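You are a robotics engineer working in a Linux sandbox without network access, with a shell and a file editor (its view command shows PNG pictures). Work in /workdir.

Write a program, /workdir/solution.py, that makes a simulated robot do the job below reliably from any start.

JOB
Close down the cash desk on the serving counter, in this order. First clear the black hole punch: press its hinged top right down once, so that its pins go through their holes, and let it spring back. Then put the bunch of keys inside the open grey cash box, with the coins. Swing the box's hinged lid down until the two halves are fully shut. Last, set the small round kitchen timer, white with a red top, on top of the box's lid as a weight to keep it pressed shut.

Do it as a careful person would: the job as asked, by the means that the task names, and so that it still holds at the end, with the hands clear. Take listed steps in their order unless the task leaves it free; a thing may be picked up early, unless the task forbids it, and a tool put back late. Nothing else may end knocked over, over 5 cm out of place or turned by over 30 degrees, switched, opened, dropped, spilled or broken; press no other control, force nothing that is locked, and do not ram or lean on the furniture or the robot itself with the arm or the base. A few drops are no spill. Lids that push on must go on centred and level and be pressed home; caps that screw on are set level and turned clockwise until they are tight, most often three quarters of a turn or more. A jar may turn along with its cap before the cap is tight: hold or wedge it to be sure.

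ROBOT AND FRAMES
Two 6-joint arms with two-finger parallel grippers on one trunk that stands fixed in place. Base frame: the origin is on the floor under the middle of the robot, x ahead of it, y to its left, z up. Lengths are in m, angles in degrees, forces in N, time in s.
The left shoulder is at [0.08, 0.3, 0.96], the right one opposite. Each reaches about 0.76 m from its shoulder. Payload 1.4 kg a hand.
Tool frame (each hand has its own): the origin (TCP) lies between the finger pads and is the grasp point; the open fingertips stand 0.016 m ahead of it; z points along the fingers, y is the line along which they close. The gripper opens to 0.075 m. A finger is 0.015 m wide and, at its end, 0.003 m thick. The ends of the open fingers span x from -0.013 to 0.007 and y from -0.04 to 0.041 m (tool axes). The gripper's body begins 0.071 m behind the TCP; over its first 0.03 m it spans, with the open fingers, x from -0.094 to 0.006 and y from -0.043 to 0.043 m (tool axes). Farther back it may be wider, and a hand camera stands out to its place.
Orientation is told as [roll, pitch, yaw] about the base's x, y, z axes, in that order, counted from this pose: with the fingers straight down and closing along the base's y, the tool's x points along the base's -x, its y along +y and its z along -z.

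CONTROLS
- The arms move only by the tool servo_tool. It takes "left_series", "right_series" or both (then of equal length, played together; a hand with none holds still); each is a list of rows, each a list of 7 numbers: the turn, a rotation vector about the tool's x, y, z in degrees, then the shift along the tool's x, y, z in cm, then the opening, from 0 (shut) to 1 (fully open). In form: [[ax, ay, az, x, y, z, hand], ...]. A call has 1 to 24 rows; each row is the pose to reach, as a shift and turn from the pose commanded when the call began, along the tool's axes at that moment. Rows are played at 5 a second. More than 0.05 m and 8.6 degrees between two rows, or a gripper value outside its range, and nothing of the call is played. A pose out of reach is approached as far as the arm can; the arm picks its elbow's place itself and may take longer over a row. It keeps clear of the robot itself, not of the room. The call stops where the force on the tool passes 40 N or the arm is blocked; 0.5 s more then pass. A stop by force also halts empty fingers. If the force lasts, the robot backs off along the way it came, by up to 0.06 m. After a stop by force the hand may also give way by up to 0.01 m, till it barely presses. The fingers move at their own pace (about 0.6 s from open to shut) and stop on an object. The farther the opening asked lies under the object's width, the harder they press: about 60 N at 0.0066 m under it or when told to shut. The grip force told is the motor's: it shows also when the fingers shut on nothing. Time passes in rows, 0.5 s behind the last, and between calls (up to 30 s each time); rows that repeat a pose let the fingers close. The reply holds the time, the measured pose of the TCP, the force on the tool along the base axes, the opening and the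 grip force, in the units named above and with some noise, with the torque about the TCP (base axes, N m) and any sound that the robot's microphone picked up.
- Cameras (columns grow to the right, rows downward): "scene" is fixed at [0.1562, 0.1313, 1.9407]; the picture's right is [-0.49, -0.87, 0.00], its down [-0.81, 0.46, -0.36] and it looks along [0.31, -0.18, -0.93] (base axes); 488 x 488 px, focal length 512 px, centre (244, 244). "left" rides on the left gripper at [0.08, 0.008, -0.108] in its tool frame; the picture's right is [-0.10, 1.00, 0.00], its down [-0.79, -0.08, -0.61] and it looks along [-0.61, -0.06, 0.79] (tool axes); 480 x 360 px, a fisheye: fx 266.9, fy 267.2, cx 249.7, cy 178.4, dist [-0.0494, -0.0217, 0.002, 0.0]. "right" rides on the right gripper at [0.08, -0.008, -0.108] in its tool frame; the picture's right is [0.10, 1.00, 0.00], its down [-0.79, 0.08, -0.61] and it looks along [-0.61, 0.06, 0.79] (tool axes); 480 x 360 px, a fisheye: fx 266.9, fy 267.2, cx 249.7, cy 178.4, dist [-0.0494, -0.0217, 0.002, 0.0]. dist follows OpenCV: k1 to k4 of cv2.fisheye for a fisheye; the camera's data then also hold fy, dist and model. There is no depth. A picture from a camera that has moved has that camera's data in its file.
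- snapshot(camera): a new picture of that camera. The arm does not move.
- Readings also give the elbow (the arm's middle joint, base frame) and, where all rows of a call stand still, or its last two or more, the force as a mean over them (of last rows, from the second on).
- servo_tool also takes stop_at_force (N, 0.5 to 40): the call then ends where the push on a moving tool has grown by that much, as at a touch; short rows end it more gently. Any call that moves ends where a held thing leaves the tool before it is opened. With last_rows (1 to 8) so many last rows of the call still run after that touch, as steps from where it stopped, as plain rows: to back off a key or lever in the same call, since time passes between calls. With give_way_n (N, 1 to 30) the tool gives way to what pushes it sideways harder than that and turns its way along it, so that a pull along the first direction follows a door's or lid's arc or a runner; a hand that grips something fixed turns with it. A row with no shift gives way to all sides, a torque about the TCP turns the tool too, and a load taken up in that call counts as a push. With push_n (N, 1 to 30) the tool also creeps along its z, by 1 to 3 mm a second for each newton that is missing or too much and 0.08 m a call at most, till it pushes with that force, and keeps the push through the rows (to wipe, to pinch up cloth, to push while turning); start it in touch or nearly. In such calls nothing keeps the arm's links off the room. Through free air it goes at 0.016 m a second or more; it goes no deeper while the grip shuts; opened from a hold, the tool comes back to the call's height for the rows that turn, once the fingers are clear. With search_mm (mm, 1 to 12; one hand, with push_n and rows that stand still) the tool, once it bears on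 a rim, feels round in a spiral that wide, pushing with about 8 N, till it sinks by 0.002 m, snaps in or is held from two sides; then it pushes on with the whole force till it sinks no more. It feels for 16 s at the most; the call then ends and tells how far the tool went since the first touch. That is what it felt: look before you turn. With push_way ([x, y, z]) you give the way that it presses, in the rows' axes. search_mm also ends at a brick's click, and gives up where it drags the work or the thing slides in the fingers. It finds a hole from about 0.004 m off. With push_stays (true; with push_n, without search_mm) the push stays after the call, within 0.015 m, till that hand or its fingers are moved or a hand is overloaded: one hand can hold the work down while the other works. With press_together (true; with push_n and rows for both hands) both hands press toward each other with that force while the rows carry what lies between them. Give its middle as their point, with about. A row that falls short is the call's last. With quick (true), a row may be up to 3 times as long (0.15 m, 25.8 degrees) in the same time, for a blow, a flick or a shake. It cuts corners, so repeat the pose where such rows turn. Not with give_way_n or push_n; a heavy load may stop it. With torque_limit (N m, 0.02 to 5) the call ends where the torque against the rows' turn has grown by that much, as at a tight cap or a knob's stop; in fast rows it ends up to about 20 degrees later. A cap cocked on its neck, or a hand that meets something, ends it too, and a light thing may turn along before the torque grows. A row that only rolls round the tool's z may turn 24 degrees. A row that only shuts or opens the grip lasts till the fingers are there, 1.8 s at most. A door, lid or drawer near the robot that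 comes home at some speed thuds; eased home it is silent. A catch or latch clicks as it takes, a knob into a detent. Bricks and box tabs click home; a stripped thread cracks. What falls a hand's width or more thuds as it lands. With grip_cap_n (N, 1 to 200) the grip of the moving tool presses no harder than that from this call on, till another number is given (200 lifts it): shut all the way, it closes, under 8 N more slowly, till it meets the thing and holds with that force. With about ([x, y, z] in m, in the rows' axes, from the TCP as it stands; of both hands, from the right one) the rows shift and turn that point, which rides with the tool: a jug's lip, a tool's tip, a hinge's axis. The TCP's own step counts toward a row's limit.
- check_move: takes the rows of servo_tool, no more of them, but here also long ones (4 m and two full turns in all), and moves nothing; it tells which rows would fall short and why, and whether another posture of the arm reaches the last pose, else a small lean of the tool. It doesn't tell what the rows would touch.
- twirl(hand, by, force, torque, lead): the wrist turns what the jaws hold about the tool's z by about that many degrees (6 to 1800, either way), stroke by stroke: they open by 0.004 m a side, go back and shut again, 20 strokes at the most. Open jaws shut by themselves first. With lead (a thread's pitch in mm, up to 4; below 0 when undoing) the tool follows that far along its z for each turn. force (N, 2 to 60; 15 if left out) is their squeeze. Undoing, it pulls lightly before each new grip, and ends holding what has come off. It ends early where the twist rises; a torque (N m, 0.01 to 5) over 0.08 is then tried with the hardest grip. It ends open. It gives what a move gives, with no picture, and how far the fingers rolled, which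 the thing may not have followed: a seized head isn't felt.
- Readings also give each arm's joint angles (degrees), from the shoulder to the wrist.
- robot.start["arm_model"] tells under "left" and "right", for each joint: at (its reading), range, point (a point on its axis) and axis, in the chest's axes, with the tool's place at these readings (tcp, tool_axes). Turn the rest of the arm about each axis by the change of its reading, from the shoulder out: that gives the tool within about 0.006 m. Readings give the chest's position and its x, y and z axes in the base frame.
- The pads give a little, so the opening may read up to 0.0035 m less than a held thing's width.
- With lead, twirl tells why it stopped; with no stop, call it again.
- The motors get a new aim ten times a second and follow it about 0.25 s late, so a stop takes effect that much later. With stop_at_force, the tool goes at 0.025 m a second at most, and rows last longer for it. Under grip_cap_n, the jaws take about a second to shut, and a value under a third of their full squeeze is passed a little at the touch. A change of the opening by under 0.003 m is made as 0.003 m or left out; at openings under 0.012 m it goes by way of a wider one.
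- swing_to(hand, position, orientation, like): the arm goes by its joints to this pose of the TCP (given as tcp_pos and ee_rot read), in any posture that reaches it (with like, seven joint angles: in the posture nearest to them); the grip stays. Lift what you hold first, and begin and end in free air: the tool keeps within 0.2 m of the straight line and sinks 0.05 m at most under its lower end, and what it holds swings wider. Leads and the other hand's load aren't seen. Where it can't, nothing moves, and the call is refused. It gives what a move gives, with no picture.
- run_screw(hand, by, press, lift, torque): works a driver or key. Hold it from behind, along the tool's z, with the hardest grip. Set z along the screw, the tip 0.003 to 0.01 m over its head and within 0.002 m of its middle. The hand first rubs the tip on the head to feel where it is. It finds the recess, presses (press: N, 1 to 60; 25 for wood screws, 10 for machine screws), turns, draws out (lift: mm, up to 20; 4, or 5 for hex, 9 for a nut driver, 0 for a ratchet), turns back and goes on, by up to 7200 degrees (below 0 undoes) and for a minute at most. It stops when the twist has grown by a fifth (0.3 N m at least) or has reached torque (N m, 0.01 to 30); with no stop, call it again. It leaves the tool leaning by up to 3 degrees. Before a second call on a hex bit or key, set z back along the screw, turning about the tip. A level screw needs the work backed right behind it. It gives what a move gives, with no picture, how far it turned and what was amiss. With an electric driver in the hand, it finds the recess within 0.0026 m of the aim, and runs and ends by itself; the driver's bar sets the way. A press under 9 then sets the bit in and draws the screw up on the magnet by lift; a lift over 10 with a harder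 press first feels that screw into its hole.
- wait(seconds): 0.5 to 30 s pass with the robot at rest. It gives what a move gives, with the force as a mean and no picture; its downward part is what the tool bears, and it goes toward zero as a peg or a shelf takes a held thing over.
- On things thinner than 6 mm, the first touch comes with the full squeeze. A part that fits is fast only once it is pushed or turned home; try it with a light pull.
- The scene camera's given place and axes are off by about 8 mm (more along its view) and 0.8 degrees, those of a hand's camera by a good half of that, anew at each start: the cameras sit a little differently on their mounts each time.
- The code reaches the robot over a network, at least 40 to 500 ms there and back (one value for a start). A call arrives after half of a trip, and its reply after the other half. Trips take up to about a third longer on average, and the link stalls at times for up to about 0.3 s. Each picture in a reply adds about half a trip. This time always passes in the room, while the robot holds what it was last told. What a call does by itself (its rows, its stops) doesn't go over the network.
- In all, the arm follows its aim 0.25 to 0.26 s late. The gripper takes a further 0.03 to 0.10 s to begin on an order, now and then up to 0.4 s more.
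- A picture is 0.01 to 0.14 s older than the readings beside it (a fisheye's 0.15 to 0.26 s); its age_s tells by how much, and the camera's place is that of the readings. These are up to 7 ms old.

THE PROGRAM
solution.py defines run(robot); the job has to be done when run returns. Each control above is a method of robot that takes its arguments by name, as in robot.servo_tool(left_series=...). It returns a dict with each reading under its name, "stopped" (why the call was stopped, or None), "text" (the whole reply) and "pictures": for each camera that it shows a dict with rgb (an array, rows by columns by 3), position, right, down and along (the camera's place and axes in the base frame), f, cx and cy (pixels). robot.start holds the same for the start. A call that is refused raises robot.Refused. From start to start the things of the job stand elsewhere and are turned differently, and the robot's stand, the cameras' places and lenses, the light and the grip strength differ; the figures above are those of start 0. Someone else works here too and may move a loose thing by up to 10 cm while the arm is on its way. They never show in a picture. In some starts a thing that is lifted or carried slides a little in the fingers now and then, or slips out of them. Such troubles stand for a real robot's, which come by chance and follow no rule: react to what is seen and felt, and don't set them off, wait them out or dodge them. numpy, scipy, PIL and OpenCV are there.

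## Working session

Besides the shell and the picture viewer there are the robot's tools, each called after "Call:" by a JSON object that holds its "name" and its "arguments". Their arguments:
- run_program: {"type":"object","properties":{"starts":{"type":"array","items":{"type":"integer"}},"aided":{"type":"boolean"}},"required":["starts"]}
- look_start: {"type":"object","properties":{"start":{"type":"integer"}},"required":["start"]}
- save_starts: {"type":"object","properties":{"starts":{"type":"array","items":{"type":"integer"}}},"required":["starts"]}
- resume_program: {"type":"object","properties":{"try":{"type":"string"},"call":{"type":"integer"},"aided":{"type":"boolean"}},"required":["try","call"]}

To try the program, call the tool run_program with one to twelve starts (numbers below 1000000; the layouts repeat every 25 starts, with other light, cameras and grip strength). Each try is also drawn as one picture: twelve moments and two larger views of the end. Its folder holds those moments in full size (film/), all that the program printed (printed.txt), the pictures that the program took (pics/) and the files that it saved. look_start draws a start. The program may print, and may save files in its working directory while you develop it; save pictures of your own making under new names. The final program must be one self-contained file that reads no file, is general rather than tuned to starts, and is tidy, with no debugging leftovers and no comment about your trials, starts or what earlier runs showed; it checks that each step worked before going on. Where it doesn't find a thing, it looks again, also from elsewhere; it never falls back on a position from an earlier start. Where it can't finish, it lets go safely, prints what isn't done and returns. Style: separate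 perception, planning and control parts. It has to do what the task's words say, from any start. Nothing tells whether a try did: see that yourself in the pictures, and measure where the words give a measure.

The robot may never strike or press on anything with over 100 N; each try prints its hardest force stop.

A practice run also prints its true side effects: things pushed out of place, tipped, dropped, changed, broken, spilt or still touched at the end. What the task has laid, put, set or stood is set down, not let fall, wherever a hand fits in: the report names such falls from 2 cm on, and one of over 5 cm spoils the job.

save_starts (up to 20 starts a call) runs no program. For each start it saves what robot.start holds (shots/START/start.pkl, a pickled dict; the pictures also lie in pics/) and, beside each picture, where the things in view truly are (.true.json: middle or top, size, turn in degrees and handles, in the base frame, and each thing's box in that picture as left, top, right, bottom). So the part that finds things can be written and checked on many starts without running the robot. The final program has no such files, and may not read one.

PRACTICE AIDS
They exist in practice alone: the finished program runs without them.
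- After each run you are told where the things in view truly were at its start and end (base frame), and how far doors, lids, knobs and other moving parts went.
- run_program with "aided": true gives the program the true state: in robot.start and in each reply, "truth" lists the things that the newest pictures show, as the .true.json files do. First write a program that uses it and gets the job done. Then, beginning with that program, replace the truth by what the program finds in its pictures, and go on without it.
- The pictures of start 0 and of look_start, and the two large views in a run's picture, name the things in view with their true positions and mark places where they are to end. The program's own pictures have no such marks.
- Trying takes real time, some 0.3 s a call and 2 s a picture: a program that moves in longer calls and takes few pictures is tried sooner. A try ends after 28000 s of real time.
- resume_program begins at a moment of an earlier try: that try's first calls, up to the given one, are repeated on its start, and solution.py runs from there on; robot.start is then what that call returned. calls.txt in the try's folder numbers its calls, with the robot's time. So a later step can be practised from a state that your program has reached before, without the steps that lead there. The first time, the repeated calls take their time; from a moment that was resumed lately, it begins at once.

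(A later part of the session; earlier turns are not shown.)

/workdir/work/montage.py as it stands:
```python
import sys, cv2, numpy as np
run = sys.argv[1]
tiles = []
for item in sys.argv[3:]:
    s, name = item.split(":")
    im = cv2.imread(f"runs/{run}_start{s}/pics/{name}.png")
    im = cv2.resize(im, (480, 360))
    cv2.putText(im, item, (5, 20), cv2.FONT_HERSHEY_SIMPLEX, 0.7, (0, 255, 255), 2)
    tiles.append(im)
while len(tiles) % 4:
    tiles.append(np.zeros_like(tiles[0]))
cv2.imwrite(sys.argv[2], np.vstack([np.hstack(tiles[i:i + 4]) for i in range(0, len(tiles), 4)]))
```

```bash
cd /workdir && grep -n "^# Control" solution.py && sed -n '1290,1610p' solution.py
```

```text
1193:# Control
        """Make a short, straight move to `goal`, guided by the readings; stop short rather than force it."""
        for _ in range(4 + int(apart(self.pose, goal)[0] / 0.02)):
            miss, swing = goal.p - self.pose.p, to_rotvec(goal.R @ self.pose.R.T)
            distance = np.linalg.norm(miss)
            if distance < tolerance and np.linalg.norm(swing) < 1.5 and opening in (None, self.opening):
                return
            shift = miss * (min(0.9, 0.025 / distance) if distance > 0.008 else 0.7)
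            aim = Pose(self.aim.p + shift, from_rotvec(0.8 * swing) @ self.aim.R)
            self.go_on(between(self.aim, aim, 0.007, 3.0), opening)
            if np.linalg.norm(self.lag[:2]) > 0.03 or not -0.06 < self.lag[2] < 0.035:
                raise Trouble(f"the {self.hand} hand met something on its way")

    def back_off(self, distance):
        """Draw the fingers back the way they point, as far as the arm can."""
        self.play(between(self.aim, self.aim.backed(distance).shifted(0.006 * UP), 0.008, 3.0))

    def astray(self, goal, slope):
        """How far the tool is to the side of the way that leads down through `goal` and on by `slope`."""
        off = self.pose.p - goal.p
        return (off - slope * max(-off[2], 0)) * [1, 1, 0]

    def sink(self, goal, depth, enough, step=0.005, slope=-UP):
        """Go down in small steps over `goal`, at most to `depth` below it, till enough() holds.

        Gives how far below the goal the tool has been.
        """
        deepest = goal.p[2] - self.pose.p[2]
        for _ in range(40):
            aim = self.aim.shifted(-0.4 * self.astray(goal, slope).clip(-0.006, 0.006) - step * UP)
            if enough() or deepest >= depth or not self.play(between(self.aim, aim, 0.004, 3.0)):
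                break
            deepest = max(deepest, goal.p[2] - self.pose.p[2])
        return deepest

    def touch_down(self, goal, depth):
        """Come down onto a surface that is expected at `goal`; tells whether it was felt there."""
        self.slide(goal.shifted(0.011 * UP), 0.002)
        borne = max(self.lag[2] + 0.006, 0.009)
        return -0.009 < self.sink(goal, depth, lambda: self.lag[2] > borne) < depth

    def grip(self, force):
        """Shut the fingers gently, then squeeze."""
        self.play([self.aim] * 6, 0.0, grip_cap_n=7)
        self.play([self.aim] * 2, 0.0, grip_cap_n=force)

    def release(self, opening):
        self.play([self.aim] * 3, opening, grip_cap_n=200)

    def view(self):
        """A new picture of the hand's camera, with its own fingers masked, and the tool's pose."""
        view = View(self.robot.snapshot(camera=self.hand)["pictures"][self.hand])
        tool = self.model.true(view.pose @ self.told_mount.inverse())
        view.pose = tool @ self.mount
        view.cover([solid.moved(tool) for solid in hand_solids(self.width)], 4)
        return view, tool


FAILED_FITS = (ValueError, QhullError, cv2.error)


class Job:
    """The steps of the job, each with its looks and its checks."""
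    SURE = {"box": 0.38, "punch": 0.25, "timer": 0.3, "keys": 0.29}

    def __init__(self, robot):
        self.robot = robot
        self.arms = {hand: Arm(robot, hand) for hand in SIDES}
        self.desk = Desk()
        self.scene_fix = None
        self.picked_at = None
        self.punched = False

    # ---- Looking ---------------------------------------------------------------------

    def scene_view(self):
        view = View(self.robot.snapshot(camera="scene")["pictures"]["scene"])
        if self.scene_fix is not None:
            view.pose = self.scene_fix @ view.pose
        for arm in self.arms.values():
            view.cover([solid.moved(arm.pose) for solid in hand_solids(arm.width)], 3)
            view.cover_balls(*arm.model.balls(arm.pose))
        return view

    def sure(self, name, sighting):
        return sighting.merit >= self.SURE[name]

    def spot(self, name, view, doubt=1e-5):
        """Search a whole view for a thing and note its place; gives its pose as seen, or None."""
        desk, level = self.desk, COUNTER_Z
        if name == "box":
            sighting, lid = find_box(view, colour_edges(view), desk.box)
            desk.lid = lid if sighting.merit >= self.SURE[name] else desk.lid
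        elif name == "punch":
            sighting = find_punch(view)
        elif name == "keys":
            sighting = find_keys(view, colour_edges(view), level, doubt)
        else:
            level = COUNTER_Z + LID_TOP_Z
            sighting = find_timer(view, level, doubt)
            if desk.lid > 0.0 or not desk.over_box(sighting.pose, 0.015):
                level = COUNTER_Z
                sighting = find_timer(view, level, doubt)
        if not self.sure(name, sighting):
            return None
        setattr(desk, name, upright(sighting.pose, level))
        desk.extend()
        return sighting.pose

    def survey(self):
        """Find the things from above, with both arms out of the way."""
        self.park()
        view, desk = self.scene_view(), self.desk
        box = self.spot("box", view)
        if box is None:
            self.search_for("box")
        elif self.scene_fix is None:
            self.scene_fix = desk.box @ box.inverse()
            view.pose = self.scene_fix @ view.pose
        desk.timer = desk.keys = None
        self.spot("timer", view)
        if desk.lid > 0.0:
            self.spot("keys", view)
        view.cover([part.moved(desk.box) for part in box_parts(desk.lid)[0]], 1)
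        self.spot("punch", view)

    def views_of(self, arm, points, distances, count):
        """Take the hand to places from which it sees these points, one after the other, and give each view."""
        earlier = []
        while len(earlier) < count:
            pose = plan_view(arm.model, self.desk, points, distances, earlier)
            if pose is None:
                return
            self.park(but=arm)
            arm.travel(pose, self.desk.in_transit(), FULL_OPENING)
            earlier.append(pose)
            yield arm.view()

    def search_for(self, name):
        """Look over the counter with the hands' cameras for a thing that the scene camera misses."""
        for y in (-0.35, -0.5, -0.2, -0.05, 0.1, 0.25, 0.4)[::-1 if name in ("punch", "timer") else 1]:
            patch = circle(0.09, 0.0, 8) + [0.53, y, COUNTER_Z]
            distances = (0.22, 0.36) if name == "box" else (0.12, 0.24)
            for view, _ in self.views_of(self.arms["left" if y > 0 else "right"], patch, distances, 2):
                if self.spot(name, view, 0.006) is not None:
                    return
        raise Trouble(f"the {name} cannot be found")

    def calibrate(self):
        """Look at the box from several sides with each hand, and learn how the arms misread their poses."""
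        desk, looks = self.desk, []
        rims = np.vstack([sample_line(rim, 0.04, True)[0] for rim in box_parts(desk.lid)[1][:2]])
        box = desk.box
        desk.doubt = 0.015
        for hand, arm in self.arms.items():
            first, good = len(looks), 0
            for view, tool in self.views_of(arm, desk.box.apply(rims), (0.08, 0.22), 7):
                seen = track_box(view, colour_edges(view), box, desk.lid, [2.5] * 3 + [0.012] * 3, tool.p)
                if self.sure("box", seen):
                    looks.append((hand, arm.model.joints(tool), seen.pose.inverse() @ tool))
                    models, box, agree = calibrate(looks, desk.box)
                    arm.model, good = models[hand], agree[first:].sum()
                if good >= 3:
                    break
            if good < 2:
                raise Trouble(f"the {hand} camera does not find the box where it was")
        for hand, arm in self.arms.items():
            arm.model = models[hand]
        correction = box @ desk.box.inverse()
        if self.scene_fix is not None:
            self.scene_fix = correction @ self.scene_fix
        others = [None if pose is None else correction @ pose for pose in (desk.punch, desk.timer, desk.keys)]
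        self.desk = Desk(box, desk.lid, *others)
        self.desk.extend()

    def look_at_box(self, arm, load=None):
        """The box's pose as this arm has it. Where its camera sees too little, the scene camera has to agree."""
        desk = self.desk
        view, tool = arm.view()
        if load is not None:
            view.cover([Solid(tool.apply(load))], 4)
        sighting = track_box(view, colour_edges(view), desk.box, desk.lid, [0.7, 0.7, 1.2, 0.005, 0.005, 0.005], tool.p)
        near = apart(sighting.pose @ desk.box.inverse() @ tool, tool)[0] < 0.02
        if not (self.sure("box", sighting) and near):
            view = self.scene_view()
            above = track_box(view, colour_edges(view), desk.box, desk.lid, flat_spread(0.004, 1.0), desk.box.p)
            if not self.sure("box", above) or apart(above.pose, desk.box)[0] > 0.008:
                raise Trouble("the cash box is not where it was")
        return sighting.pose if near and sighting.merit > 0.25 else desk.box

    def look_at(self, arm, name, believed):
        """A thing's pose as this arm has it."""
        if name == "box":
            return self.look_at_box(arm)
        view, _ = arm.view()
        if name == "keys":
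            sighting = find_keys(view, colour_edges(view), believed.p[2], 0.004)
        else:
            sighting = track_punch(view, believed) if name == "punch" else track_timer(view, believed, 0.006, 0.01)
        if not self.sure(name, sighting):
            raise Trouble(f"the hand does not see the {name} as expected")
        return sighting.pose

    def look_at_held_timer(self, arm, believed):
        """How the timer sits in the fingers now; it may have slid down."""
        view, tool = arm.view()
        guesses = [(tool @ believed).shifted(-slid * UP) for slid in (0.0, 0.009, 0.018)]
        sighting = max((track_timer(view, guess, 0.005, 5.0) for guess in guesses), key=lambda s: s.merit)
        if not self.sure("timer", sighting):
            raise Trouble("the timer is not seen in the fingers")
        return tool.inverse() @ sighting.pose

    # ---- Moving ----------------------------------------------------------------------

    def park(self, but=None):
        for hand, arm in self.arms.items():
            rest = Pose(np.array([0.23, 0.42 * SIDES[hand], 1.02]), pointing(20 * SIDES[hand], 15))
            if arm is but or apart(arm.pose, rest)[0] < 0.04:
                continue
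            if arm.reply is self.robot.start:
                arm.follow([arm.pose.shifted([-0.02, 0, 0.04]), rest], 0.025)
            else:
                arm.travel(rest, self.desk.in_transit(), FULL_OPENING)

    def close_in(self, name, planner, opening):
        """Bring a hand to the first pose of the best plan for a thing, and look at the thing from there.

        Gives the arm, the thing's pose as seen and the plan's poses in the thing's frame.
        """
        if getattr(self.desk, name) is None:
            self.search_for(name)
        for _ in range(4):
            plan = cheapest(planner(arm.model, self.desk) for arm in self.arms.values())
            if plan.poses is None:
                raise Trouble(f"no hand can get at the {name}")
            arm, believed = self.arms[plan.hand], getattr(self.desk, name)
            self.park(but=arm)
            arm.travel(plan.poses[0], self.desk.in_transit(), opening)
            seen = self.look_at(arm, name, believed)
            shift, swing = apart(upright(seen, believed.p[2]), believed)
            if name == "box" or (shift < 0.012 and swing < 8):
                return arm, seen, believed.inverse() @ plan.poses
            setattr(self.desk, name, upright(seen, believed.p[2]))
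            self.desk.extend()
        raise Trouble(f"the place of the {name} keeps changing")

    def pick_up(self, arm, force, width, height):
        """Grip what is between the fingers, check that it is as wide as it should be, and lift it."""
        opening, place = arm.opening, arm.pose
        arm.grip(force)
        if abs(arm.width - width) > 0.0035:
            arm.release(opening)
            raise Trouble("the fingers have not got the right hold")
        self.picked_at = place
        arm.slide(place.shifted(height * UP))

    def carry_to_box(self, arm, plan, load):
        """Take the held thing to the plan's first pose; gives the plan's poses fitted to the box as seen from there."""
        if plan.poses is None:
            raise Trouble("there is no room to set the load down")
        arm.travel(plan.poses[0], self.desk.in_transit(), load=load)
        if not arm.holding:
            raise Trouble("the fingers have lost their load")
        return self.look_at_box(arm, load) @ self.desk.box.inverse() @ plan.poses

    def put_back(self, arm):
        """Set the held thing down where it was taken or, with no way there, on what lies below."""
        with suppress(Trouble):
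            load = cuboid((-0.03, 0.03), (-0.03, 0.03), (0.03,))
            arm.travel(self.picked_at.shifted(0.04 * UP), self.desk.in_transit(), load=load)
            arm.slide(self.picked_at.shifted(0.025 * UP))
        arm.sink(arm.pose, arm.pose.p[2] - COUNTER_Z, lambda: arm.lag[2] > 0.01, 0.007)
        arm.release(min(arm.width + 0.013, FULL_OPENING))
        arm.back_off(0.04)

    def recover(self):
        """Put back what a hand still holds, draw both hands clear and look at the desk again."""
        for arm in self.arms.values():
            if arm.holding:
                self.put_back(arm)
            elif arm.pose.p[0] > 0.33 and arm.pose.p[2] < COUNTER_Z + 0.06:
                arm.back_off(0.04)
        self.survey()

    # ---- The steps -------------------------------------------------------------------

    def get_ready(self):
        self.survey()
        self.calibrate()
        for name in ("punch", "timer"):
            if getattr(self.desk, name) is None:
                self.search_for(name)

    def press_punch(self, arm, above, over, touch, pressed):
        """Press the lever to its stop, which shows by a thud or else by the depth."""
        slope = (pressed.p - touch.p) / (touch.p[2] - pressed.p[2])

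        def slid_off():
            return np.linalg.norm(arm.astray(touch, slope)) > 0.015

        def thudded():
            return "thud" in arm.heard and touch.p[2] - arm.pose.p[2] > 0.014

        arm.slide(over, 0.002)
        arm.heard = ""
        depth = arm.sink(touch, 0.035, lambda: thudded() or slid_off() or arm.force > 35, 0.009, slope)
        self.punched = (thudded() or depth > 0.026) and not slid_off()
        if self.punched and arm.force < 34:
            arm.play([arm.aim.shifted(-step * UP) for step in (0.004, 0.008, 0.008)])
        arm.follow([over, above])

    def clear_punch(self):
        arm, punch, poses = self.close_in("punch", plan_punch_press, 0.0)
        if not self.punched:
            self.press_punch(arm, *(punch @ poses))
        if not self.punched:
            raise Trouble("the punch's top has not gone right down")
        view, _ = arm.view()
        if not lever_is_up(view, track_punch(view, punch).pose):
            raise Trouble("the punch's top has not sprung back")

    def stow_keys(self):
```

```bash
cd /workdir && sed -n '1685,1721p' solution.py
```

```text
        poses = self.carry_to_box(arm, plan_timer_drop(arm.model, self.desk, held), held.apply(TIMER.points[::3]))
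        planned, held = held, self.look_at_held_timer(arm, held)
        _, down, _, clear = poses.shifted(poses[1].at(planned.p) - poses[1].at(held.p))
        if not arm.touch_down(down, 0.015):
            raise Trouble("the timer does not find the lid")
        arm.release(FULL_OPENING)
        self.desk.timer = upright(arm.pose @ held)
        arm.follow([arm.pose.shifted(0.004 * UP), clear], lift=0.004)
        self.survey()
        if not self.desk.timer_on_lid():
            raise Trouble("the timer is not seen standing on the lid")


def attempt(job, step, tries=6):
    """Carry out a step, getting clear and looking again after each trouble; tells whether it was done."""
    for remaining in range(tries, -1, -1):
        try:
            if remaining < tries:
                job.recover()
            if remaining:
                step()
                return True
        except (Trouble, job.robot.Refused, *FAILED_FITS) as trouble:
            print(f"{step.__name__}: {trouble}")
    return False


def run(robot):
    job = Job(robot)
    steps = ((job.get_ready, "finding the things"), (job.clear_punch, "clearing the punch"),
             (job.stow_keys, "putting the keys in the box"), (job.swing_lid, "swinging the lid down"),
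             (job.latch_lid, "pressing the lid home"), (job.weight_lid, "setting the timer on the lid"))
    for index, (step, _) in enumerate(steps):
        if not attempt(job, step):
            print("Not done: " + "; ".join(name for _, name in steps[index:]) + ".")
            return
    print("The cash desk is closed down.")
```

View /workdir/runs/026_start213/film.png

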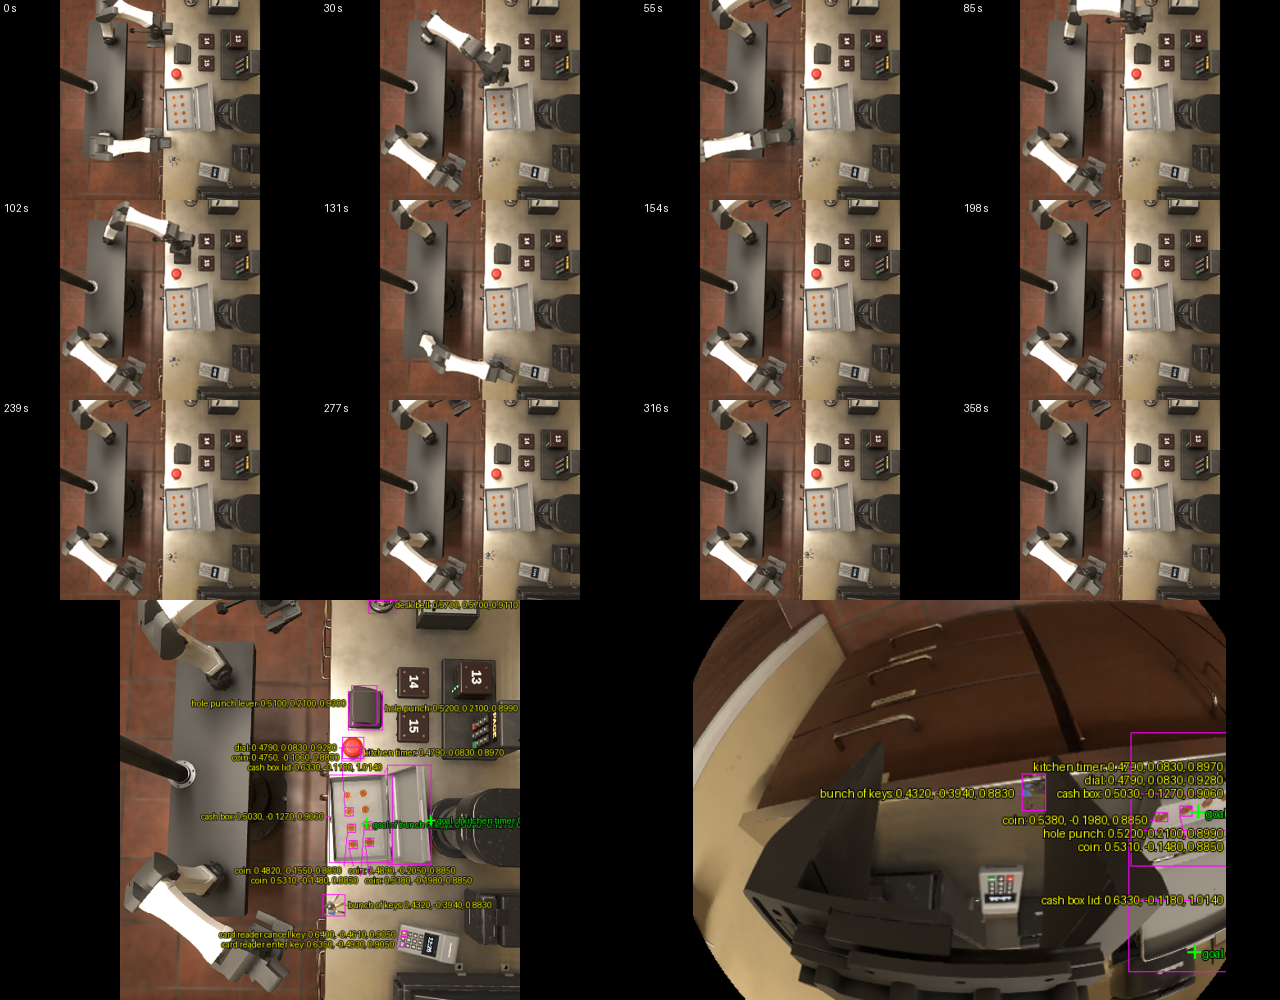

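```bash
cd /workdir && for s in 213 215 216 212 214 220; do echo -n "$s: "; ls runs/026_start$s/pics/*.png | xargs -n1 basename | sed 's/.png//' | tr '\n' ' '; echo; done; grep -n "def plan_key_grasp" -B3 -A45 solution.py; grep -n "def find_keys" -A50 solution.py; sed -n 1193,1290p solution.py
```

```text
213: 000_left 000_right 000_scene 004_scene 009_left 013_left 016_left 024_right 027_right 030_right 036_left 057_left 064_right 066_right 069_right 086_scene 089_right 091_right 093_right 108_scene 111_right 114_right 130_scene 133_right 136_right 150_scene 152_right 156_right 169_scene 171_right 177_right 193_scene 
215: 000_left 000_right 000_scene 004_scene 011_left 014_left 017_left 025_right 029_right 033_right 042_left 062_left 069_right 072_right 093_right 113_right 118_scene 121_right 159_scene 164_right 167_right 171_right 177_right 182_right 183_right 199_scene 
216: 000_left 000_right 000_scene 004_scene 011_left 014_left 017_left 025_right 028_right 031_right 038_left 058_left 065_right 068_right 086_scene 090_right 093_right 114_scene 118_right 121_right 139_right 152_right 161_left 214_scene 218_left 222_left 226_left 232_left 250_scene 254_left 257_left 262_left 268_left 286_scene 290_left 293_left 300_left 306_left 310_left 311_left 332_scene 
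212: 000_left 000_right 000_scene 004_scene 009_left 013_left 016_left 023_right 026_right 030_right 037_left 056_left 062_right 065_right 084_scene 087_right 090_right 108_right 121_right 126_right 165_scene 170_right 173_right 177_right 182_right 195_scene 199_right 205_right 208_right 214_right 219_right 220_right 237_scene 
214: 000_left 000_right 000_scene 004_scene 009_left 012_left 015_left 023_right 027_right 031_right 038_left 055_left 063_right 067_right 084_right 101_right 110_left 150_scene 155_right 158_right 163_scene 168_left 172_left 176_left 182_left 187_left 188_left 210_scene 
220: 000_left 000_right 000_scene 004_scene 011_left 014_left 017_left 025_right 028_right 032_right 039_left 055_left 062_right 066_right 087_right 101_right 105_right 146_scene 151_right 154_right 159_right 165_right 170_right 171_right 188_scene 
1076-    return best_path(arm, paths, cost, widths, desk.blocks("counter"), desk.only("counter"), load)
1077-
1078-
1079:def plan_key_grasp(arm, desk):
1080-    """Fingertips either side of the uppermost key's blade, clear of its head, such that the hand fits the box too."""
1081-    blade = desk.keys @ KEY_BLADE
1082-    ends = np.vstack([sample_line(finger_corners(side, KEY_OPENING)[:2, k], 0.001)[0]
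1083-                      for side in (1, -1) for k in range(4)])
1084-    twist, lean = combinations(np.arange(-15, 16, 5.0), np.arange(-30, 31, 5.0))
1085-    plans = []
1086-    for tilt, flip in product(np.arange(-40, 61, 10.0), (0, 180)):
1087-        axes = pointing(twist + flip, tilt + 0 * twist, lean=lean)
1088-        grasp = resting_on(Pose(-axes @ TIP, axes), ends, 0.0)
1089-        along, _, height = np.moveaxis(grasp.apply(ends), -1, 0)
1090-        grasp = blade @ grasp.shifted(-np.where(height < KEY_THICK, along, 1).min(1)[:, None] * [1, 0, 0])
1091-        cost = (twist / 10) ** 2 + abs(tilt - 5) / 25 + (lean / 12) ** 2 + (lean / 20) ** 4
1092-        looks = [grasp.backed(0.03).shifted(height * UP) for height in (0.035, 0.01)]
1093-        paths = stack(looks + [grasp.shifted(0.02 * UP), grasp], 1)
1094-        widths = (LOOK_OPENING, LOOK_OPENING, KEY_OPENING, KEY_OPENING)
1095-        plans.append(best_path(arm, paths, cost, widths, desk.blocks("counter"), desk.only("counter")))
1096-    return with_sequel(plans, lambda plan: plan_key_drop(arm, desk, plan.poses[-1].inverse() @ desk.keys))
1097-
1098-
1099-def plan_timer_drop(arm, desk, timer_in_tool):
1100-    """Stand the held timer on the shut lid, beside the handle, and draw the fingers back."""
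1101-    u, v, heading = combinations(np.arange(-0.07, 0.071, 0.01), (-TIMER_BESIDE, TIMER_BESIDE),
1102-                                 np.arange(-180, 180, 7.5))
1103-    spots = (desk.box @ lid_pose(0.0)).apply(np.c_[u, v, np.full(len(u), LID_THICK)])
1104-    down = Pose(spots, turn(2, heading)) @ timer_in_tool.inverse()
1105-    paths = stack([down.shifted(0.035 * UP), down, down.backed(0.04), down.backed(0.075)], 1)
1106-    cost = (u / 0.02) ** 2 + 2.0 * (v > 0)
1107-    return best_path(arm, paths, cost, FULL_OPENING, desk.blocks("lid", "walls", "timer"), desk.only("lid", "walls"))
1108-
1109-
1110-def plan_timer_grasp(arm, desk):
1111-    """A grasp round the timer's steel base with which it can also be stood on the lid."""
1112-    swing = np.arange(-72, 73, 4.0)
1113-    plans = []
1114-    for tilt, height in zip(*combinations(np.arange(15, 56, 2.5), (0.025, 0.03, 0.035))):
1115-        axes = pointing(arm.bearing(desk.timer.p) + swing, tilt + 0 * swing)
1116-        grasp = Pose(np.tile(desk.timer.p + height * UP, (len(swing), 1)), axes)
1117-        paths = stack([grasp.backed(0.075), grasp.backed(0.04), grasp, grasp.shifted(0.03 * UP)], 1)
1118-        cost = (swing / 50) ** 2 + tilt / 60 + ((height - 0.025) / 0.008) ** 2
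1119-        met = ("counter", "timer")
1120-        plans.append(best_path(arm, paths, cost, FULL_OPENING, desk.blocks(*met), desk.only(*met)))
1121-    return with_sequel(plans, lambda plan: plan_timer_drop(arm, desk, plan.poses[2].inverse() @ desk.timer))
1122-
1123-
1124-def lid_forks(edge, axes, pushing, upper_bite):
644:def find_keys(view, edges, level, depth_spread=1e-5):
645-    """Search for the keys at height `level`: a small blue patch with three blades beside it."""
646-    colours = view.log_colours()
647-    blue = colours[..., 2] - 0.5 * (colours[..., 0] + colours[..., 1])
648-    grid = work_area(0.002) * [1, 1, 0] + level * UP
649-    top_view = view.sample(blue, grid)
650-    background = (cv2.medianBlur(np.uint8(np.clip(top_view * 200 + 128, 0, 255)), 21) - 128.0) / 200
651-    patches = cv2.GaussianBlur(top_view, (0, 0), 1.5) - background
652-    patches[view.sample(view.blind.astype(np.float32), grid, 1) > 0] = -np.inf
653-    model = key_edges()
654-    beside = sample_line(circle(0.052, 0.0), 0.008, True)[0]
655-    found = [Sighting(standing(0, 0, level))]
656-    yaws = turn(2, np.arange(0, 360, 6.0))
657-    places = grid.reshape(-1, 3)
658-    for spot, head in product(places[peaks(places, patches.ravel(), 0.03, 6)], KEY_BLUE):
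659-        around = np.median(view.sample(blue, spot + beside[None]))
660-
661-        def blueness(poses):
662-            return np.clip(view.sample(blue, poses.apply(head)).mean(1) - around, 0, 0.3)
663-
664-        middle = view.on_level(view.project(spot), level + head[0, 2])
665-        poses = Pose(middle - yaws @ head.mean(0), yaws)
666-        blurs = (4.0, 2.0, 1.0) if np.linalg.norm(spot - view.pose.p) < 0.001 * view.focal[0] else (2.0, 1.0, 1.0)
667-        rough = edges.response(poses, *model, blurs[0]).mean(1)
668-        for i in peaks(poses.R[:, 0], rough, 0.3, 3):
669-            sighting = fit(edges, model, poses[i], [0.01, 0.01, 6.0, 0.003, 0.003, depth_spread],
670-                           blurs=blurs, count=250, bonus=blueness)
671-            crossed = judge(edges, (model[0], np.cross(model[1], UP)), sighting.pose).match
672-            found.append(replace(sighting, match=sighting.match - crossed + 0.5 * blueness(sighting.pose[None])[0]))
673-    return max(found, key=lambda s: s.merit)
674-
675-
676-def find_mount(view, tool, width):
677-    """Where the hand's camera truly sits in the tool frame, from how it sees its fingers."""
678-    spread = [0.2, 0.2, 0.2, 0.004, 0.004, 0.004]
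679-    sighting = fit(colour_edges(view), finger_edges(width), tool, spread, count=800)
680-    return (sighting.pose if sighting.match > 0.25 else tool).inverse() @ view.pose
681-
682-
683-# ======================================================================================
684-# Planning
685-# ======================================================================================
686-
687-SIDES = {"left": 1.0, "right": -1.0}
688-SHOULDER_OUT, UPPER_ARM, FOREARM, WRIST_LINK = 0.02, 0.26395, 0.25224, 0.074
689-ELBOW_OFFSET = 13.76
690-WRIST_IN_TOOL = np.array([-0.0425, 0.0, -0.1667])
691-LEAST_BEND = 9.0
692-JOINT_LIMITS = np.array([[-102, 102], [-62, 117], [ELBOW_OFFSET + LEAST_BEND, 174],
693-                         [-87.5, 87.5], [-87.5, 87.5], [-117.5, 117.5]])
694-# Plans keep off the limits, so that there is room left to correct the arm's sag.
# Control
# ======================================================================================

class Trouble(Exception):
    """A step cannot go on as planned."""


class Arm:
    """Moves one arm and keeps its last readings."""

    def __init__(self, robot, hand):
        self.robot, self.hand = robot, hand
        self.model = ArmModel(hand)
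        self.reply = robot.start
        self.aim, self.aim_known = self.reading, False
        self.opening = FULL_OPENING
        first_view = View(robot.start["pictures"][hand])
        self.told_mount = self.reading.inverse() @ first_view.pose
        self.mount = find_mount(first_view, self.reading, self.width)
        self.heard = ""

    @property
    def reading(self):
        axes = Rotation.from_euler("xyz", self.reply[f"{self.hand}_ee_rot"], degrees=True).as_matrix()
        return Pose(np.array(self.reply[f"{self.hand}_tcp_pos"]), axes @ FINGERS_DOWN)

    @property
    def pose(self):
        return self.model.true(self.reading)

    @property
    def width(self):
        return self.reply[f"{self.hand}_width"]

    @property
    def force(self):
        return np.linalg.norm(self.reply[f"{self.hand}_contact_force"])

    @property
    def lag(self):
        """How far the tool has stayed from its command; the soft joints press in proportion."""
        return self.reading.p - self.aim.p

    @property
    def holding(self):
        return self.opening == 0.0 and self.width > 0.004

    def play(self, aims, opening=None, **options):
        """Command these poses, row by row; tells whether all rows ran."""
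        if opening is not None:
            self.opening = opening
        for first in range(0, len(aims), 24):
            part = [ArmModel(self.hand).within_limits(aim) for aim in aims[first:first + 24]]
            steps = [self.aim.inverse() @ aim for aim in part]
            rows = [np.r_[to_rotvec(step.R), 100 * step.p, self.opening / FULL_OPENING].tolist() for step in steps]
            self.reply = self.robot.servo_tool(**{f"{self.hand}_series": rows}, **options)
            self.heard += "".join(line for line in self.reply["text"].splitlines() if line.startswith("heard"))
            if self.reply["stopped"] or "out of reach" in self.reply["text"]:
                self.aim, self.aim_known = self.reading, False
                return False
            self.aim = part[-1]
        return True

    def renew_aim(self):
        """At first and after a stop, the robot's own aim is known only roughly: tell it one outright."""
        aim = ArmModel(self.hand).within_limits(self.aim)
        angles = Rotation.from_matrix(aim.R @ FINGERS_DOWN).as_euler("xyz", degrees=True)
        with suppress(self.robot.Refused):
            self.reply = self.robot.swing_to(hand=self.hand, position=aim.p.tolist(), orientation=angles.tolist(),
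                                             like=self.reply[f"{self.hand}_joint angles"])
            self.aim, self.aim_known = aim, True

    def go_on(self, aims, opening=None):
        if not self.play(aims, opening):
            raise Trouble(f"the {self.hand} arm was stopped: {self.reply['stopped'] or 'out of reach'}")

    def follow(self, poses, step=0.008, opening=None, rest=1, lift=0.0):
        """Go through these true poses on straight lines; `lift` makes up for the arm's sag."""
        aims = [self.aim]
        for pose in poses:
            aims += between(aims[-1], self.model.read(pose).shifted(lift * UP), step, min(600 * step, 7.5))
        self.go_on(aims[1:] + aims[-1:] * rest, opening)

    def travel(self, goal, blocks, opening=None, load=None):
        """Go to `goal` through free air."""
        corners = plan_route(self.model, self.pose, goal, max(self.width, opening or 0.0), blocks, load)
        if corners is None:
            raise Trouble(f"the {self.hand} arm has no free way")
        lift = 0.004 if load is None else np.clip(-self.lag[2], 0.008, 0.025)
        for leg in zip(corners, corners[1:]):
            change = leg[1] - leg[0]
            count = 1 + int(np.linalg.norm(change * JOINT_LEVERS) / 0.02 + np.abs(change).max() / 20)
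            self.follow(self.model.pose(joint_path(np.array(leg), count)), 0.028, opening, lift=lift)
        if not self.aim_known:
            self.renew_aim()

    def slide(self, goal, tolerance=0.005, opening=None):
        """Make a short, straight move to `goal`, guided by the readings; stop short rather than force it."""
```

```bash
cd /workdir && python3 work/montage.py 026 work/m213.png 213:064_right 213:066_right 213:069_right 213:089_right 213:091_right 213:093_right 213:111_right 213:114_right 213:133_right 213:136_right 213:156_right 213:177_right; sed -n 44,90p runs/026_start213/calls.txt; ls runs/026_start213/film; cat work/build.sh; cat work/debug.py | head -80
```

```text
44 116.3 s servo_tool
45 118.5 s servo_tool
46 123.9 s servo_tool
47 124.7 s servo_tool
48 124.7 s snapshot
49 128.0 s servo_tool
50 128.0 s snapshot
51 131.2 s servo_tool
52 131.2 s snapshot
53 134.4 s servo_tool
54 135.1 s servo_tool
55 135.9 s servo_tool
56 136.7 s servo_tool
57 137.5 s servo_tool
58 138.5 s servo_tool
59 139.4 s servo_tool
60 140.4 s servo_tool
61 141.4 s servo_tool
62 144.2 s servo_tool
63 145.2 s servo_tool
64 147.0 s servo_tool
65 148.8 s servo_tool
66 153.9 s servo_tool
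67 154.0 s snapshot
68 170.2 s servo_tool
69 170.2 s snapshot
70 173.7 s servo_tool
71 173.8 s snapshot
72 176.7 s servo_tool
73 176.8 s snapshot
74 179.8 s servo_tool
75 180.7 s servo_tool
76 181.7 s servo_tool
77 182.7 s servo_tool
78 183.7 s servo_tool
79 184.7 s servo_tool
80 185.6 s servo_tool
81 188.4 s servo_tool
82 189.4 s servo_tool
83 191.2 s servo_tool
84 193.0 s servo_tool
85 198.0 s servo_tool
86 198.0 s snapshot
87 213.0 s servo_tool
88 213.1 s snapshot
89 216.4 s servo_tool
90 217.1 s servo_tool
00_0s.png
01_30s.png
02_55s.png
03_85s.png
04_102s.png
05_131s.png
06_154s.png
07_198s.png
08_239s.png
09_277s.png
10_316s.png
11_358s.png
cd /workdir; cat src/*.py work/debug.py $1 > solution.py; python3 -c "import ast;ast.parse(open('solution.py').read())"; python3 -m pyflakes solution.py 2>/dev/null | head


import pickle, copy
np.set_printoptions(precision=1, suppress=True, linewidth=200)
VIEWS, LINES, CLOCK, MOVES = [], [], [0], []
def log(*a):
    line = " ".join(f"{x:.4g}" if isinstance(x, float) else str(x) for x in a)
    LINES.append(f"[{CLOCK[0]}] " + line)
    if not line.startswith("  "): print(LINES[-1])
def watch(job):
    class Spy:
        def __init__(s, r): s.r = r; s.start = r.start; s.Refused = r.Refused
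        def __getattr__(s, n):
            def f(**k):
                CLOCK[0] += 1; r = getattr(s.r, n)(**k)
                if r.get("stopped"): log("STOPPED", r["stopped"])
                for l in r.get("text", "").splitlines():
                    if l.startswith("heard") or "reach" in l or "short" in l: log(l)
                if n == "snapshot":
                    c = k["camera"]; a = job.arms.get(c)
                    VIEWS.append(dict(n=CLOCK[0], cam=c, pic=r["pictures"][c], truth=r.get("truth"), fix=(np.zeros(3), np.eye(3)) if job.scene_fix is None else (job.scene_fix.p, job.scene_fix.R),
                        desk={k: (v.p, v.R) if isinstance(v, Pose) else v for k, v in vars(job.desk).items()},
                        arms={h: dict(read=(a.reading.p, a.reading.R), err=a.model.joint_error, base=a.model.base, width=a.width,
                                      mount=(a.mount.p, a.mount.R), told=(a.told_mount.p, a.told_mount.R)) for h, a in job.arms.items()}))
                return r
            return f
    def spy_play(arm):
        play = arm.play
        def f(aims, *a, **k):
            first = arm.aim; ok = play(aims, *a, **k)
            MOVES.append(dict(n=CLOCK[0], hand=arm.hand, first=(first.p, first.R), aims=[(q.p, q.R) for q in aims], read=(arm.reading.p, arm.reading.R),
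                              force=arm.force, width=arm.width, ok=ok, joints=arm.reply[arm.hand + "_joint angles"]))
            return ok
        arm.play = f
    for a in job.arms.values(): spy_play(a)
    job.robot = Spy(job.robot)
    for a in job.arms.values(): a.robot = job.robot
def dump(job):
    pickle.dump(MOVES, open("moves.pkl", "wb")); pickle.dump(VIEWS, open("views.pkl", "wb")); open("log.txt", "w").write("\n".join(LINES) + "\n")
```

View /workdir/work/m213.png

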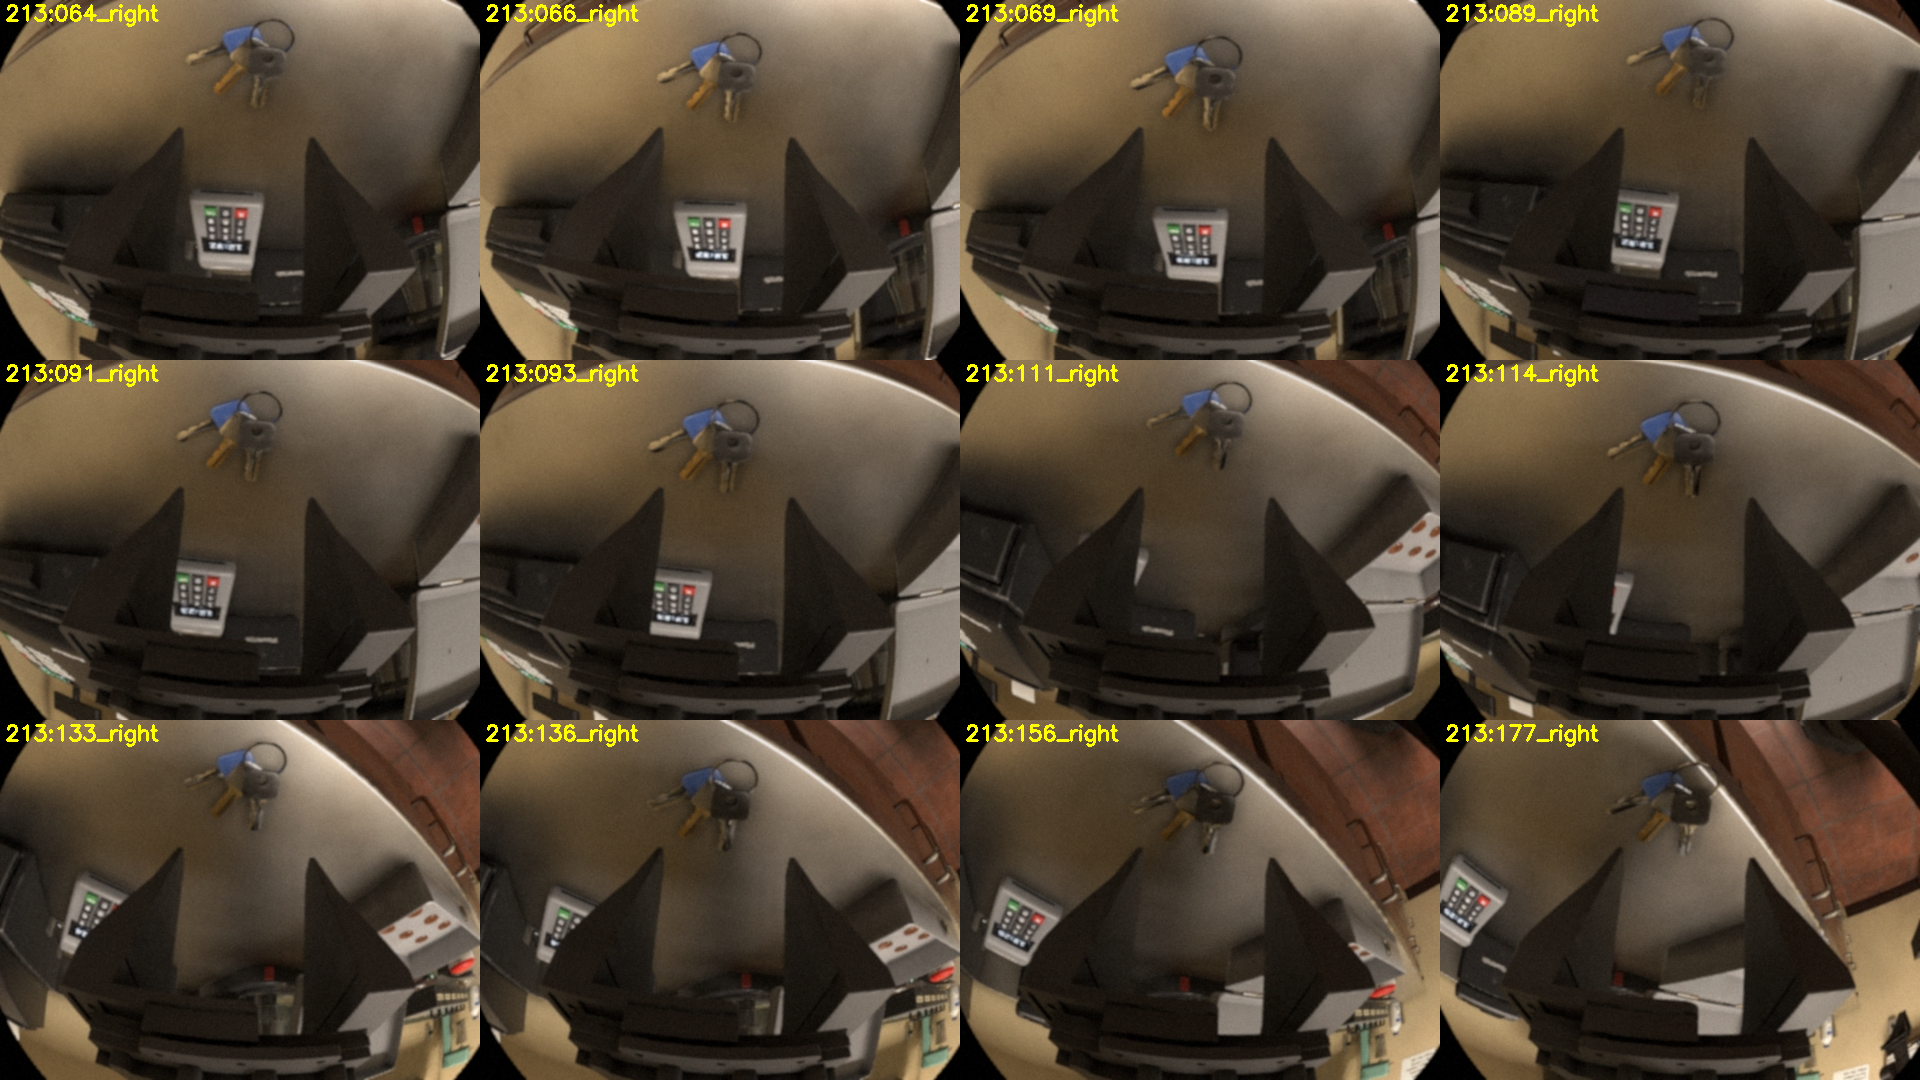

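```bash
cd /workdir && cp solution.py work/keep_026_final.py && grep -n "def pick_up" -A16 src/h_job.py && grep -n "def stow_keys" -A36 src/h_job.py && grep -n "def touch_down" -A10 src/g_arm.py && grep -n "def sink" -A20 src/g_arm.py && cat work/x_short.py && cat work/ed.py && grep -n "KEY_OPENING\|LOOK_OPENING" src/*.py | head -20 && cat work/t_k3.py
```

```text
196:    def pick_up(self, arm, force, width, height):
197-        """Grip what is between the fingers, check that it is as wide as it should be, and lift it."""
198-        opening, place = arm.opening, arm.pose
199-        arm.grip(force)
200-        log("  grip", arm.width)
201-        arm.view()  # DEBUG
202-        if abs(arm.width - width) > 0.0035:
203-            arm.release(opening)
204-            raise Trouble("the fingers have not got the right hold")
205-        self.picked_at = place
206-        arm.slide(place.shifted(height * UP))
207-
208-    def carry_to_box(self, arm, plan, load):
209-        """Take the held thing to the plan's first pose; gives the plan's poses fitted to the box as seen from there."""
210-        if plan.poses is None:
211-            raise Trouble("there is no room to set the load down")
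212-        arm.travel(plan.poses[0], self.desk.in_transit(), load=load)
273:    def stow_keys(self):
274-        if self.desk.keys is None:
275-            self.search_for("keys")
276-        if self.desk.over_box(self.desk.keys, 0.0):
277-            return
278-        arm, keys, (_, near, over, grasp) = self.close_in("keys", plan_key_grasp, LOOK_OPENING)
279-        arm.slide(keys @ near)
280-        keys = self.look_at(arm, "keys", keys)
281-        shift, swing = apart(arm.pose, keys @ near)
282-        if shift > 0.015 or swing > 10:
283-            raise Trouble("the keys have moved")
284-        arm.slide(keys @ over, opening=KEY_OPENING)
285-        arm.touch_down(keys @ grasp, 0.014)
286-        arm.view()  # DEBUG
287-        self.pick_up(arm, 30, KEY_BLADE_WIDTH, 0.025)
288-        plan = plan_key_drop(arm.model, self.desk, grasp.inverse())
289-        above, over, down = self.carry_to_box(arm, plan, grasp.inverse().apply(KEY_OUTLINE))
290-        arm.slide(over)
291-        arm.touch_down(down, 0.006)
292-        log("  release", arm.width, 1000 * (arm.pose.p - down.p))
293-        if arm.holding and arm.pose.p[2] > down.p[2] + 0.02:
294-            raise Trouble("the keys do not reach the box's floor")
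295-        arm.release(KEY_OPENING)
296-        arm.follow([arm.pose.shifted(0.015 * UP), over, above])
297-        arm.release(LOOK_OPENING)
298-        if not self.desk.over_box(self.spot("keys", arm.view()[0], 0.006), 0.0):
299-            raise Trouble("the keys are not seen in the box")
300-
301-    def swing_lid(self):
302-        if self.desk.lid == 0.0:
303-            return
304-        arm, box, poses = self.close_in("box", plan_lid_swing, FULL_OPENING)
305-        _, fork, *arc, lowest, outside, _ = box @ poses
306-        for listener in self.arms.values():
307-            listener.heard = ""
308-        arm.slide(fork, 0.003)
309-        try:
136:    def touch_down(self, goal, depth):
137-        """Come down onto a surface that is expected at `goal`; tells whether it was felt there."""
138-        self.slide(goal.shifted(0.011 * UP), 0.002)
139-        borne = max(self.lag[2] + 0.006, 0.009)
140-        return -0.009 < self.sink(goal, depth, lambda: self.lag[2] > borne) < depth
141-
142-    def grip(self, force):
143-        """Shut the fingers gently, then squeeze."""
144-        self.play([self.aim] * 6, 0.0, grip_cap_n=7)
145-        self.play([self.aim] * 2, 0.0, grip_cap_n=force)
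146-
122:    def sink(self, goal, depth, enough, step=0.005, slope=-UP):
123-        """Go down in small steps over `goal`, at most to `depth` below it, till enough() holds.
124-
125-        Gives how far below the goal the tool has been.
126-        """
127-        deepest = goal.p[2] - self.pose.p[2]
128-        for _ in range(40):
129-            log("    sink", f"below {1000 * deepest:.1f} lag {1000 * self.lag[2]:.1f} force {self.force:.1f}", -1000 * self.astray(goal, slope)[:2])
130-            aim = self.aim.shifted(-0.4 * self.astray(goal, slope).clip(-0.006, 0.006) - step * UP)
131-            if enough() or deepest >= depth or not self.play(between(self.aim, aim, 0.004, 3.0)):
132-                break
133-            deepest = max(deepest, goal.p[2] - self.pose.p[2])
134-        return deepest
135-
136-    def touch_down(self, goal, depth):
137-        """Come down onto a surface that is expected at `goal`; tells whether it was felt there."""
138-        self.slide(goal.shifted(0.011 * UP), 0.002)
139-        borne = max(self.lag[2] + 0.006, 0.009)
140-        return -0.009 < self.sink(goal, depth, lambda: self.lag[2] > borne) < depth
141-
142-    def grip(self, force):


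def run(robot):
    job = Job(robot); watch(job)
    try:
        for step in (job.get_ready, job.clear_punch, job.stow_keys):
            log("  STEP", step.__name__)
            if not attempt(job, step): print("FAILED", step.__name__); return
    finally:
        dump(job)
def sub(f,a,b,n=1):
    s=open(f).read(); assert s.count(a)>=1,(f,a); open(f,'w').write(s.replace(a,b) if n==0 else s.replace(a,b,n))
def cut(f,a,b,new):
    s=open(f).read(); i=s.index(a); j=s.index(b,i) if b else len(s); open(f,'w').write(s[:i]+new+s[j:])
src/f_plans.py:3:KEY_OPENING = 0.021
src/f_plans.py:4:LOOK_OPENING = 0.062
src/f_plans.py:129:    widths = (LOOK_OPENING, KEY_OPENING, KEY_OPENING)
src/f_plans.py:136:    ends = np.vstack([sample_line(finger_corners(side, KEY_OPENING)[:2, k], 0.001)[0]
src/f_plans.py:148:        widths = (LOOK_OPENING, LOOK_OPENING, KEY_OPENING, KEY_OPENING)
src/h_job.py:278:        arm, keys, (_, near, over, grasp) = self.close_in("keys", plan_key_grasp, LOOK_OPENING)
src/h_job.py:284:        arm.slide(keys @ over, opening=KEY_OPENING)
src/h_job.py:295:        arm.release(KEY_OPENING)
src/h_job.py:297:        arm.release(LOOK_OPENING)
from dev import *; loadsrc(globals(),'f')
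import re
ims=[]
for D in sorted(glob.glob(f'/workdir/runs/{int(sys.argv[1]):03d}_*')):
    L=open(D+'/log.txt').read().splitlines(); VS={V['n']:V for V in pickle.load(open(D+'/views.pkl','rb'))}
    for l in L:
        m=re.match(r'\[(\d+)\]   grip (\S+)',l)
        if not m or float(m[2])>0.04: continue
        V=VS[int(m[1])+1]; v,t,d=rebuild(globals(),V)
        im=cv2.resize((255*(v.rgb/255.)**.6).astype(np.uint8),None,fx=3,fy=3,interpolation=cv2.INTER_CUBIC)
        u=((v.project(t.at(TIP))+.5)*3).astype(int)
        im=im[max(u[1]-140,0):u[1]+160,u[0]-150:u[0]+150].copy()
        cv2.putText(im,D[-3:],(5,20),0,.7,(255,255,0),2); ims.append(im)
show(ims,4)
```

```bash
cd /workdir && sh work/build.sh work/x_short.py && python3 -c "import solution" && echo built
```

```text
built
```

Call:
{"name": "run_program", "arguments": {"starts": [213], "aided": true}}

```text
start 213: the program ran to its end; ended at 368 s after 172 calls; force stops 0; side effects: none; picture: runs/027_start213/film.png
truly, at the start (base frame, m): hole punch lever middle [0.51, 0.21, 0.938], turned to -0.0 degrees (shut 0.0, open 16.0); bunch of keys middle [0.473, -0.435, 0.883], turned -48.0 degrees; cash box top [0.503, -0.127, 0.884], turned -86.0 degrees; cash box lid middle [0.633, -0.118, 1.014], turned to 105.0 degrees (shut 0.0, open 105.0); kitchen timer middle [0.479, 0.083, 0.897], turned 117.0 degrees; coin middle [0.489, -0.205, 0.885], turned -102.0 degrees; coin middle [0.482, -0.155, 0.885], turned -62.0 degrees; hole punch middle [0.52, 0.21, 0.899], turned -90.0 degrees; coin middle [0.538, -0.198, 0.885], turned 98.0 degrees; coin middle [0.475, -0.106, 0.885], turned -22.0 degrees; cash box middle [0.503, -0.127, 0.906], turned -86.0 degrees; coin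 middle [0.531, -0.148, 0.885], turned 138.0 degrees; dial middle [0.479, 0.083, 0.928], turned to 0.0 degrees (shut 0.0, open 355.0); coin middle [0.468, -0.056, 0.885], turned 18.0 degrees; coin middle [0.524, -0.099, 0.885], turned 178.0 degrees; coin middle [0.517, -0.049, 0.885], turned -142.0 degrees
truly, at the end (base frame, m): hole punch lever middle [0.51, 0.21, 0.938], turned to -0.0 degrees (shut 0.0, open 16.0); bunch of keys middle [0.416, -0.392, 0.883], turned 16.0 degrees; cash box top [0.503, -0.127, 0.884], turned -86.0 degrees; cash box lid middle [0.633, -0.118, 1.014], turned to 105.0 degrees (shut 0.0, open 105.0); kitchen timer middle [0.479, 0.083, 0.897], turned 117.0 degrees; coin middle [0.489, -0.205, 0.885], turned -102.0 degrees; desk bell middle [0.57, 0.57, 0.911], turned 90.0 degrees; hole punch middle [0.52, 0.21, 0.899], turned -90.0 degrees; coin middle [0.482, -0.155, 0.885], turned -62.0 degrees; coin middle [0.538, -0.198, 0.885], turned 98.0 degrees; card reader enter key middle [0.635, -0.493, 0.905], slid to -0.0 (shut 0.0, open 0.002); card reader cancel key middle [0.64, -0.461, 0.905], slid to -0.0 (shut 0.0, open 0.002); cash box middle [0.503, -0.127, 0.906], turned -86.0 degrees; coin middle [0.475, -0.106, 0.885], turned -22.0 degrees; dial middle [0.479, 0.083, 0.928], turned to 0.0 degrees (shut 0.0, open 355.0); coin middle [0.531, -0.148, 0.885], turned 138.0 degrees
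truly, parts that move: hole punch lever turns from 0 (shut) to 16 (open) degrees: -0 at the start, -0 to 16 on the way, -0 at the end; cash box lid turns from 0 (shut) to 105 (open) degrees: 105 at the start, 105 to 105 on the way, 105 at the end; dial turns from 0 (shut) to 355 (open) degrees: 0 at the start, 0 to 0 on the way, 0 at the end; card reader cancel key slides from 0 (shut) to 2 (open) mm: -0 at the start, -0 to -0 on the way, -0 at the end; card reader enter key slides from 0 (shut) to 2 (open) mm: -0 at the start, -0 to -0 on the way, -0 at the end; coffee machine switch turns from -7 (shut) to 7 (open) degrees: -7 at the start, -7 to -7 on the way, -7 at the end; card reader five key slides from 0 (shut) to 2 (open) mm: -0 at the start, -0 to -0 on the way, -0 at the end; butter lid turns from 0 (shut) to 95 (open) degrees: -0 at the start, -0 to -0 on the way, -0 at the end
[41] heard: thud
stow_keys: the fingers have not got the right hold
stow_keys: the fingers have not got the right hold
stow_keys: the fingers have not got the right hold
stow_keys: the fingers have not got the right hold
stow_keys: the fingers have not got the right hold
stow_keys: the fingers have not got the right hold
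FAILED stow_keys
```

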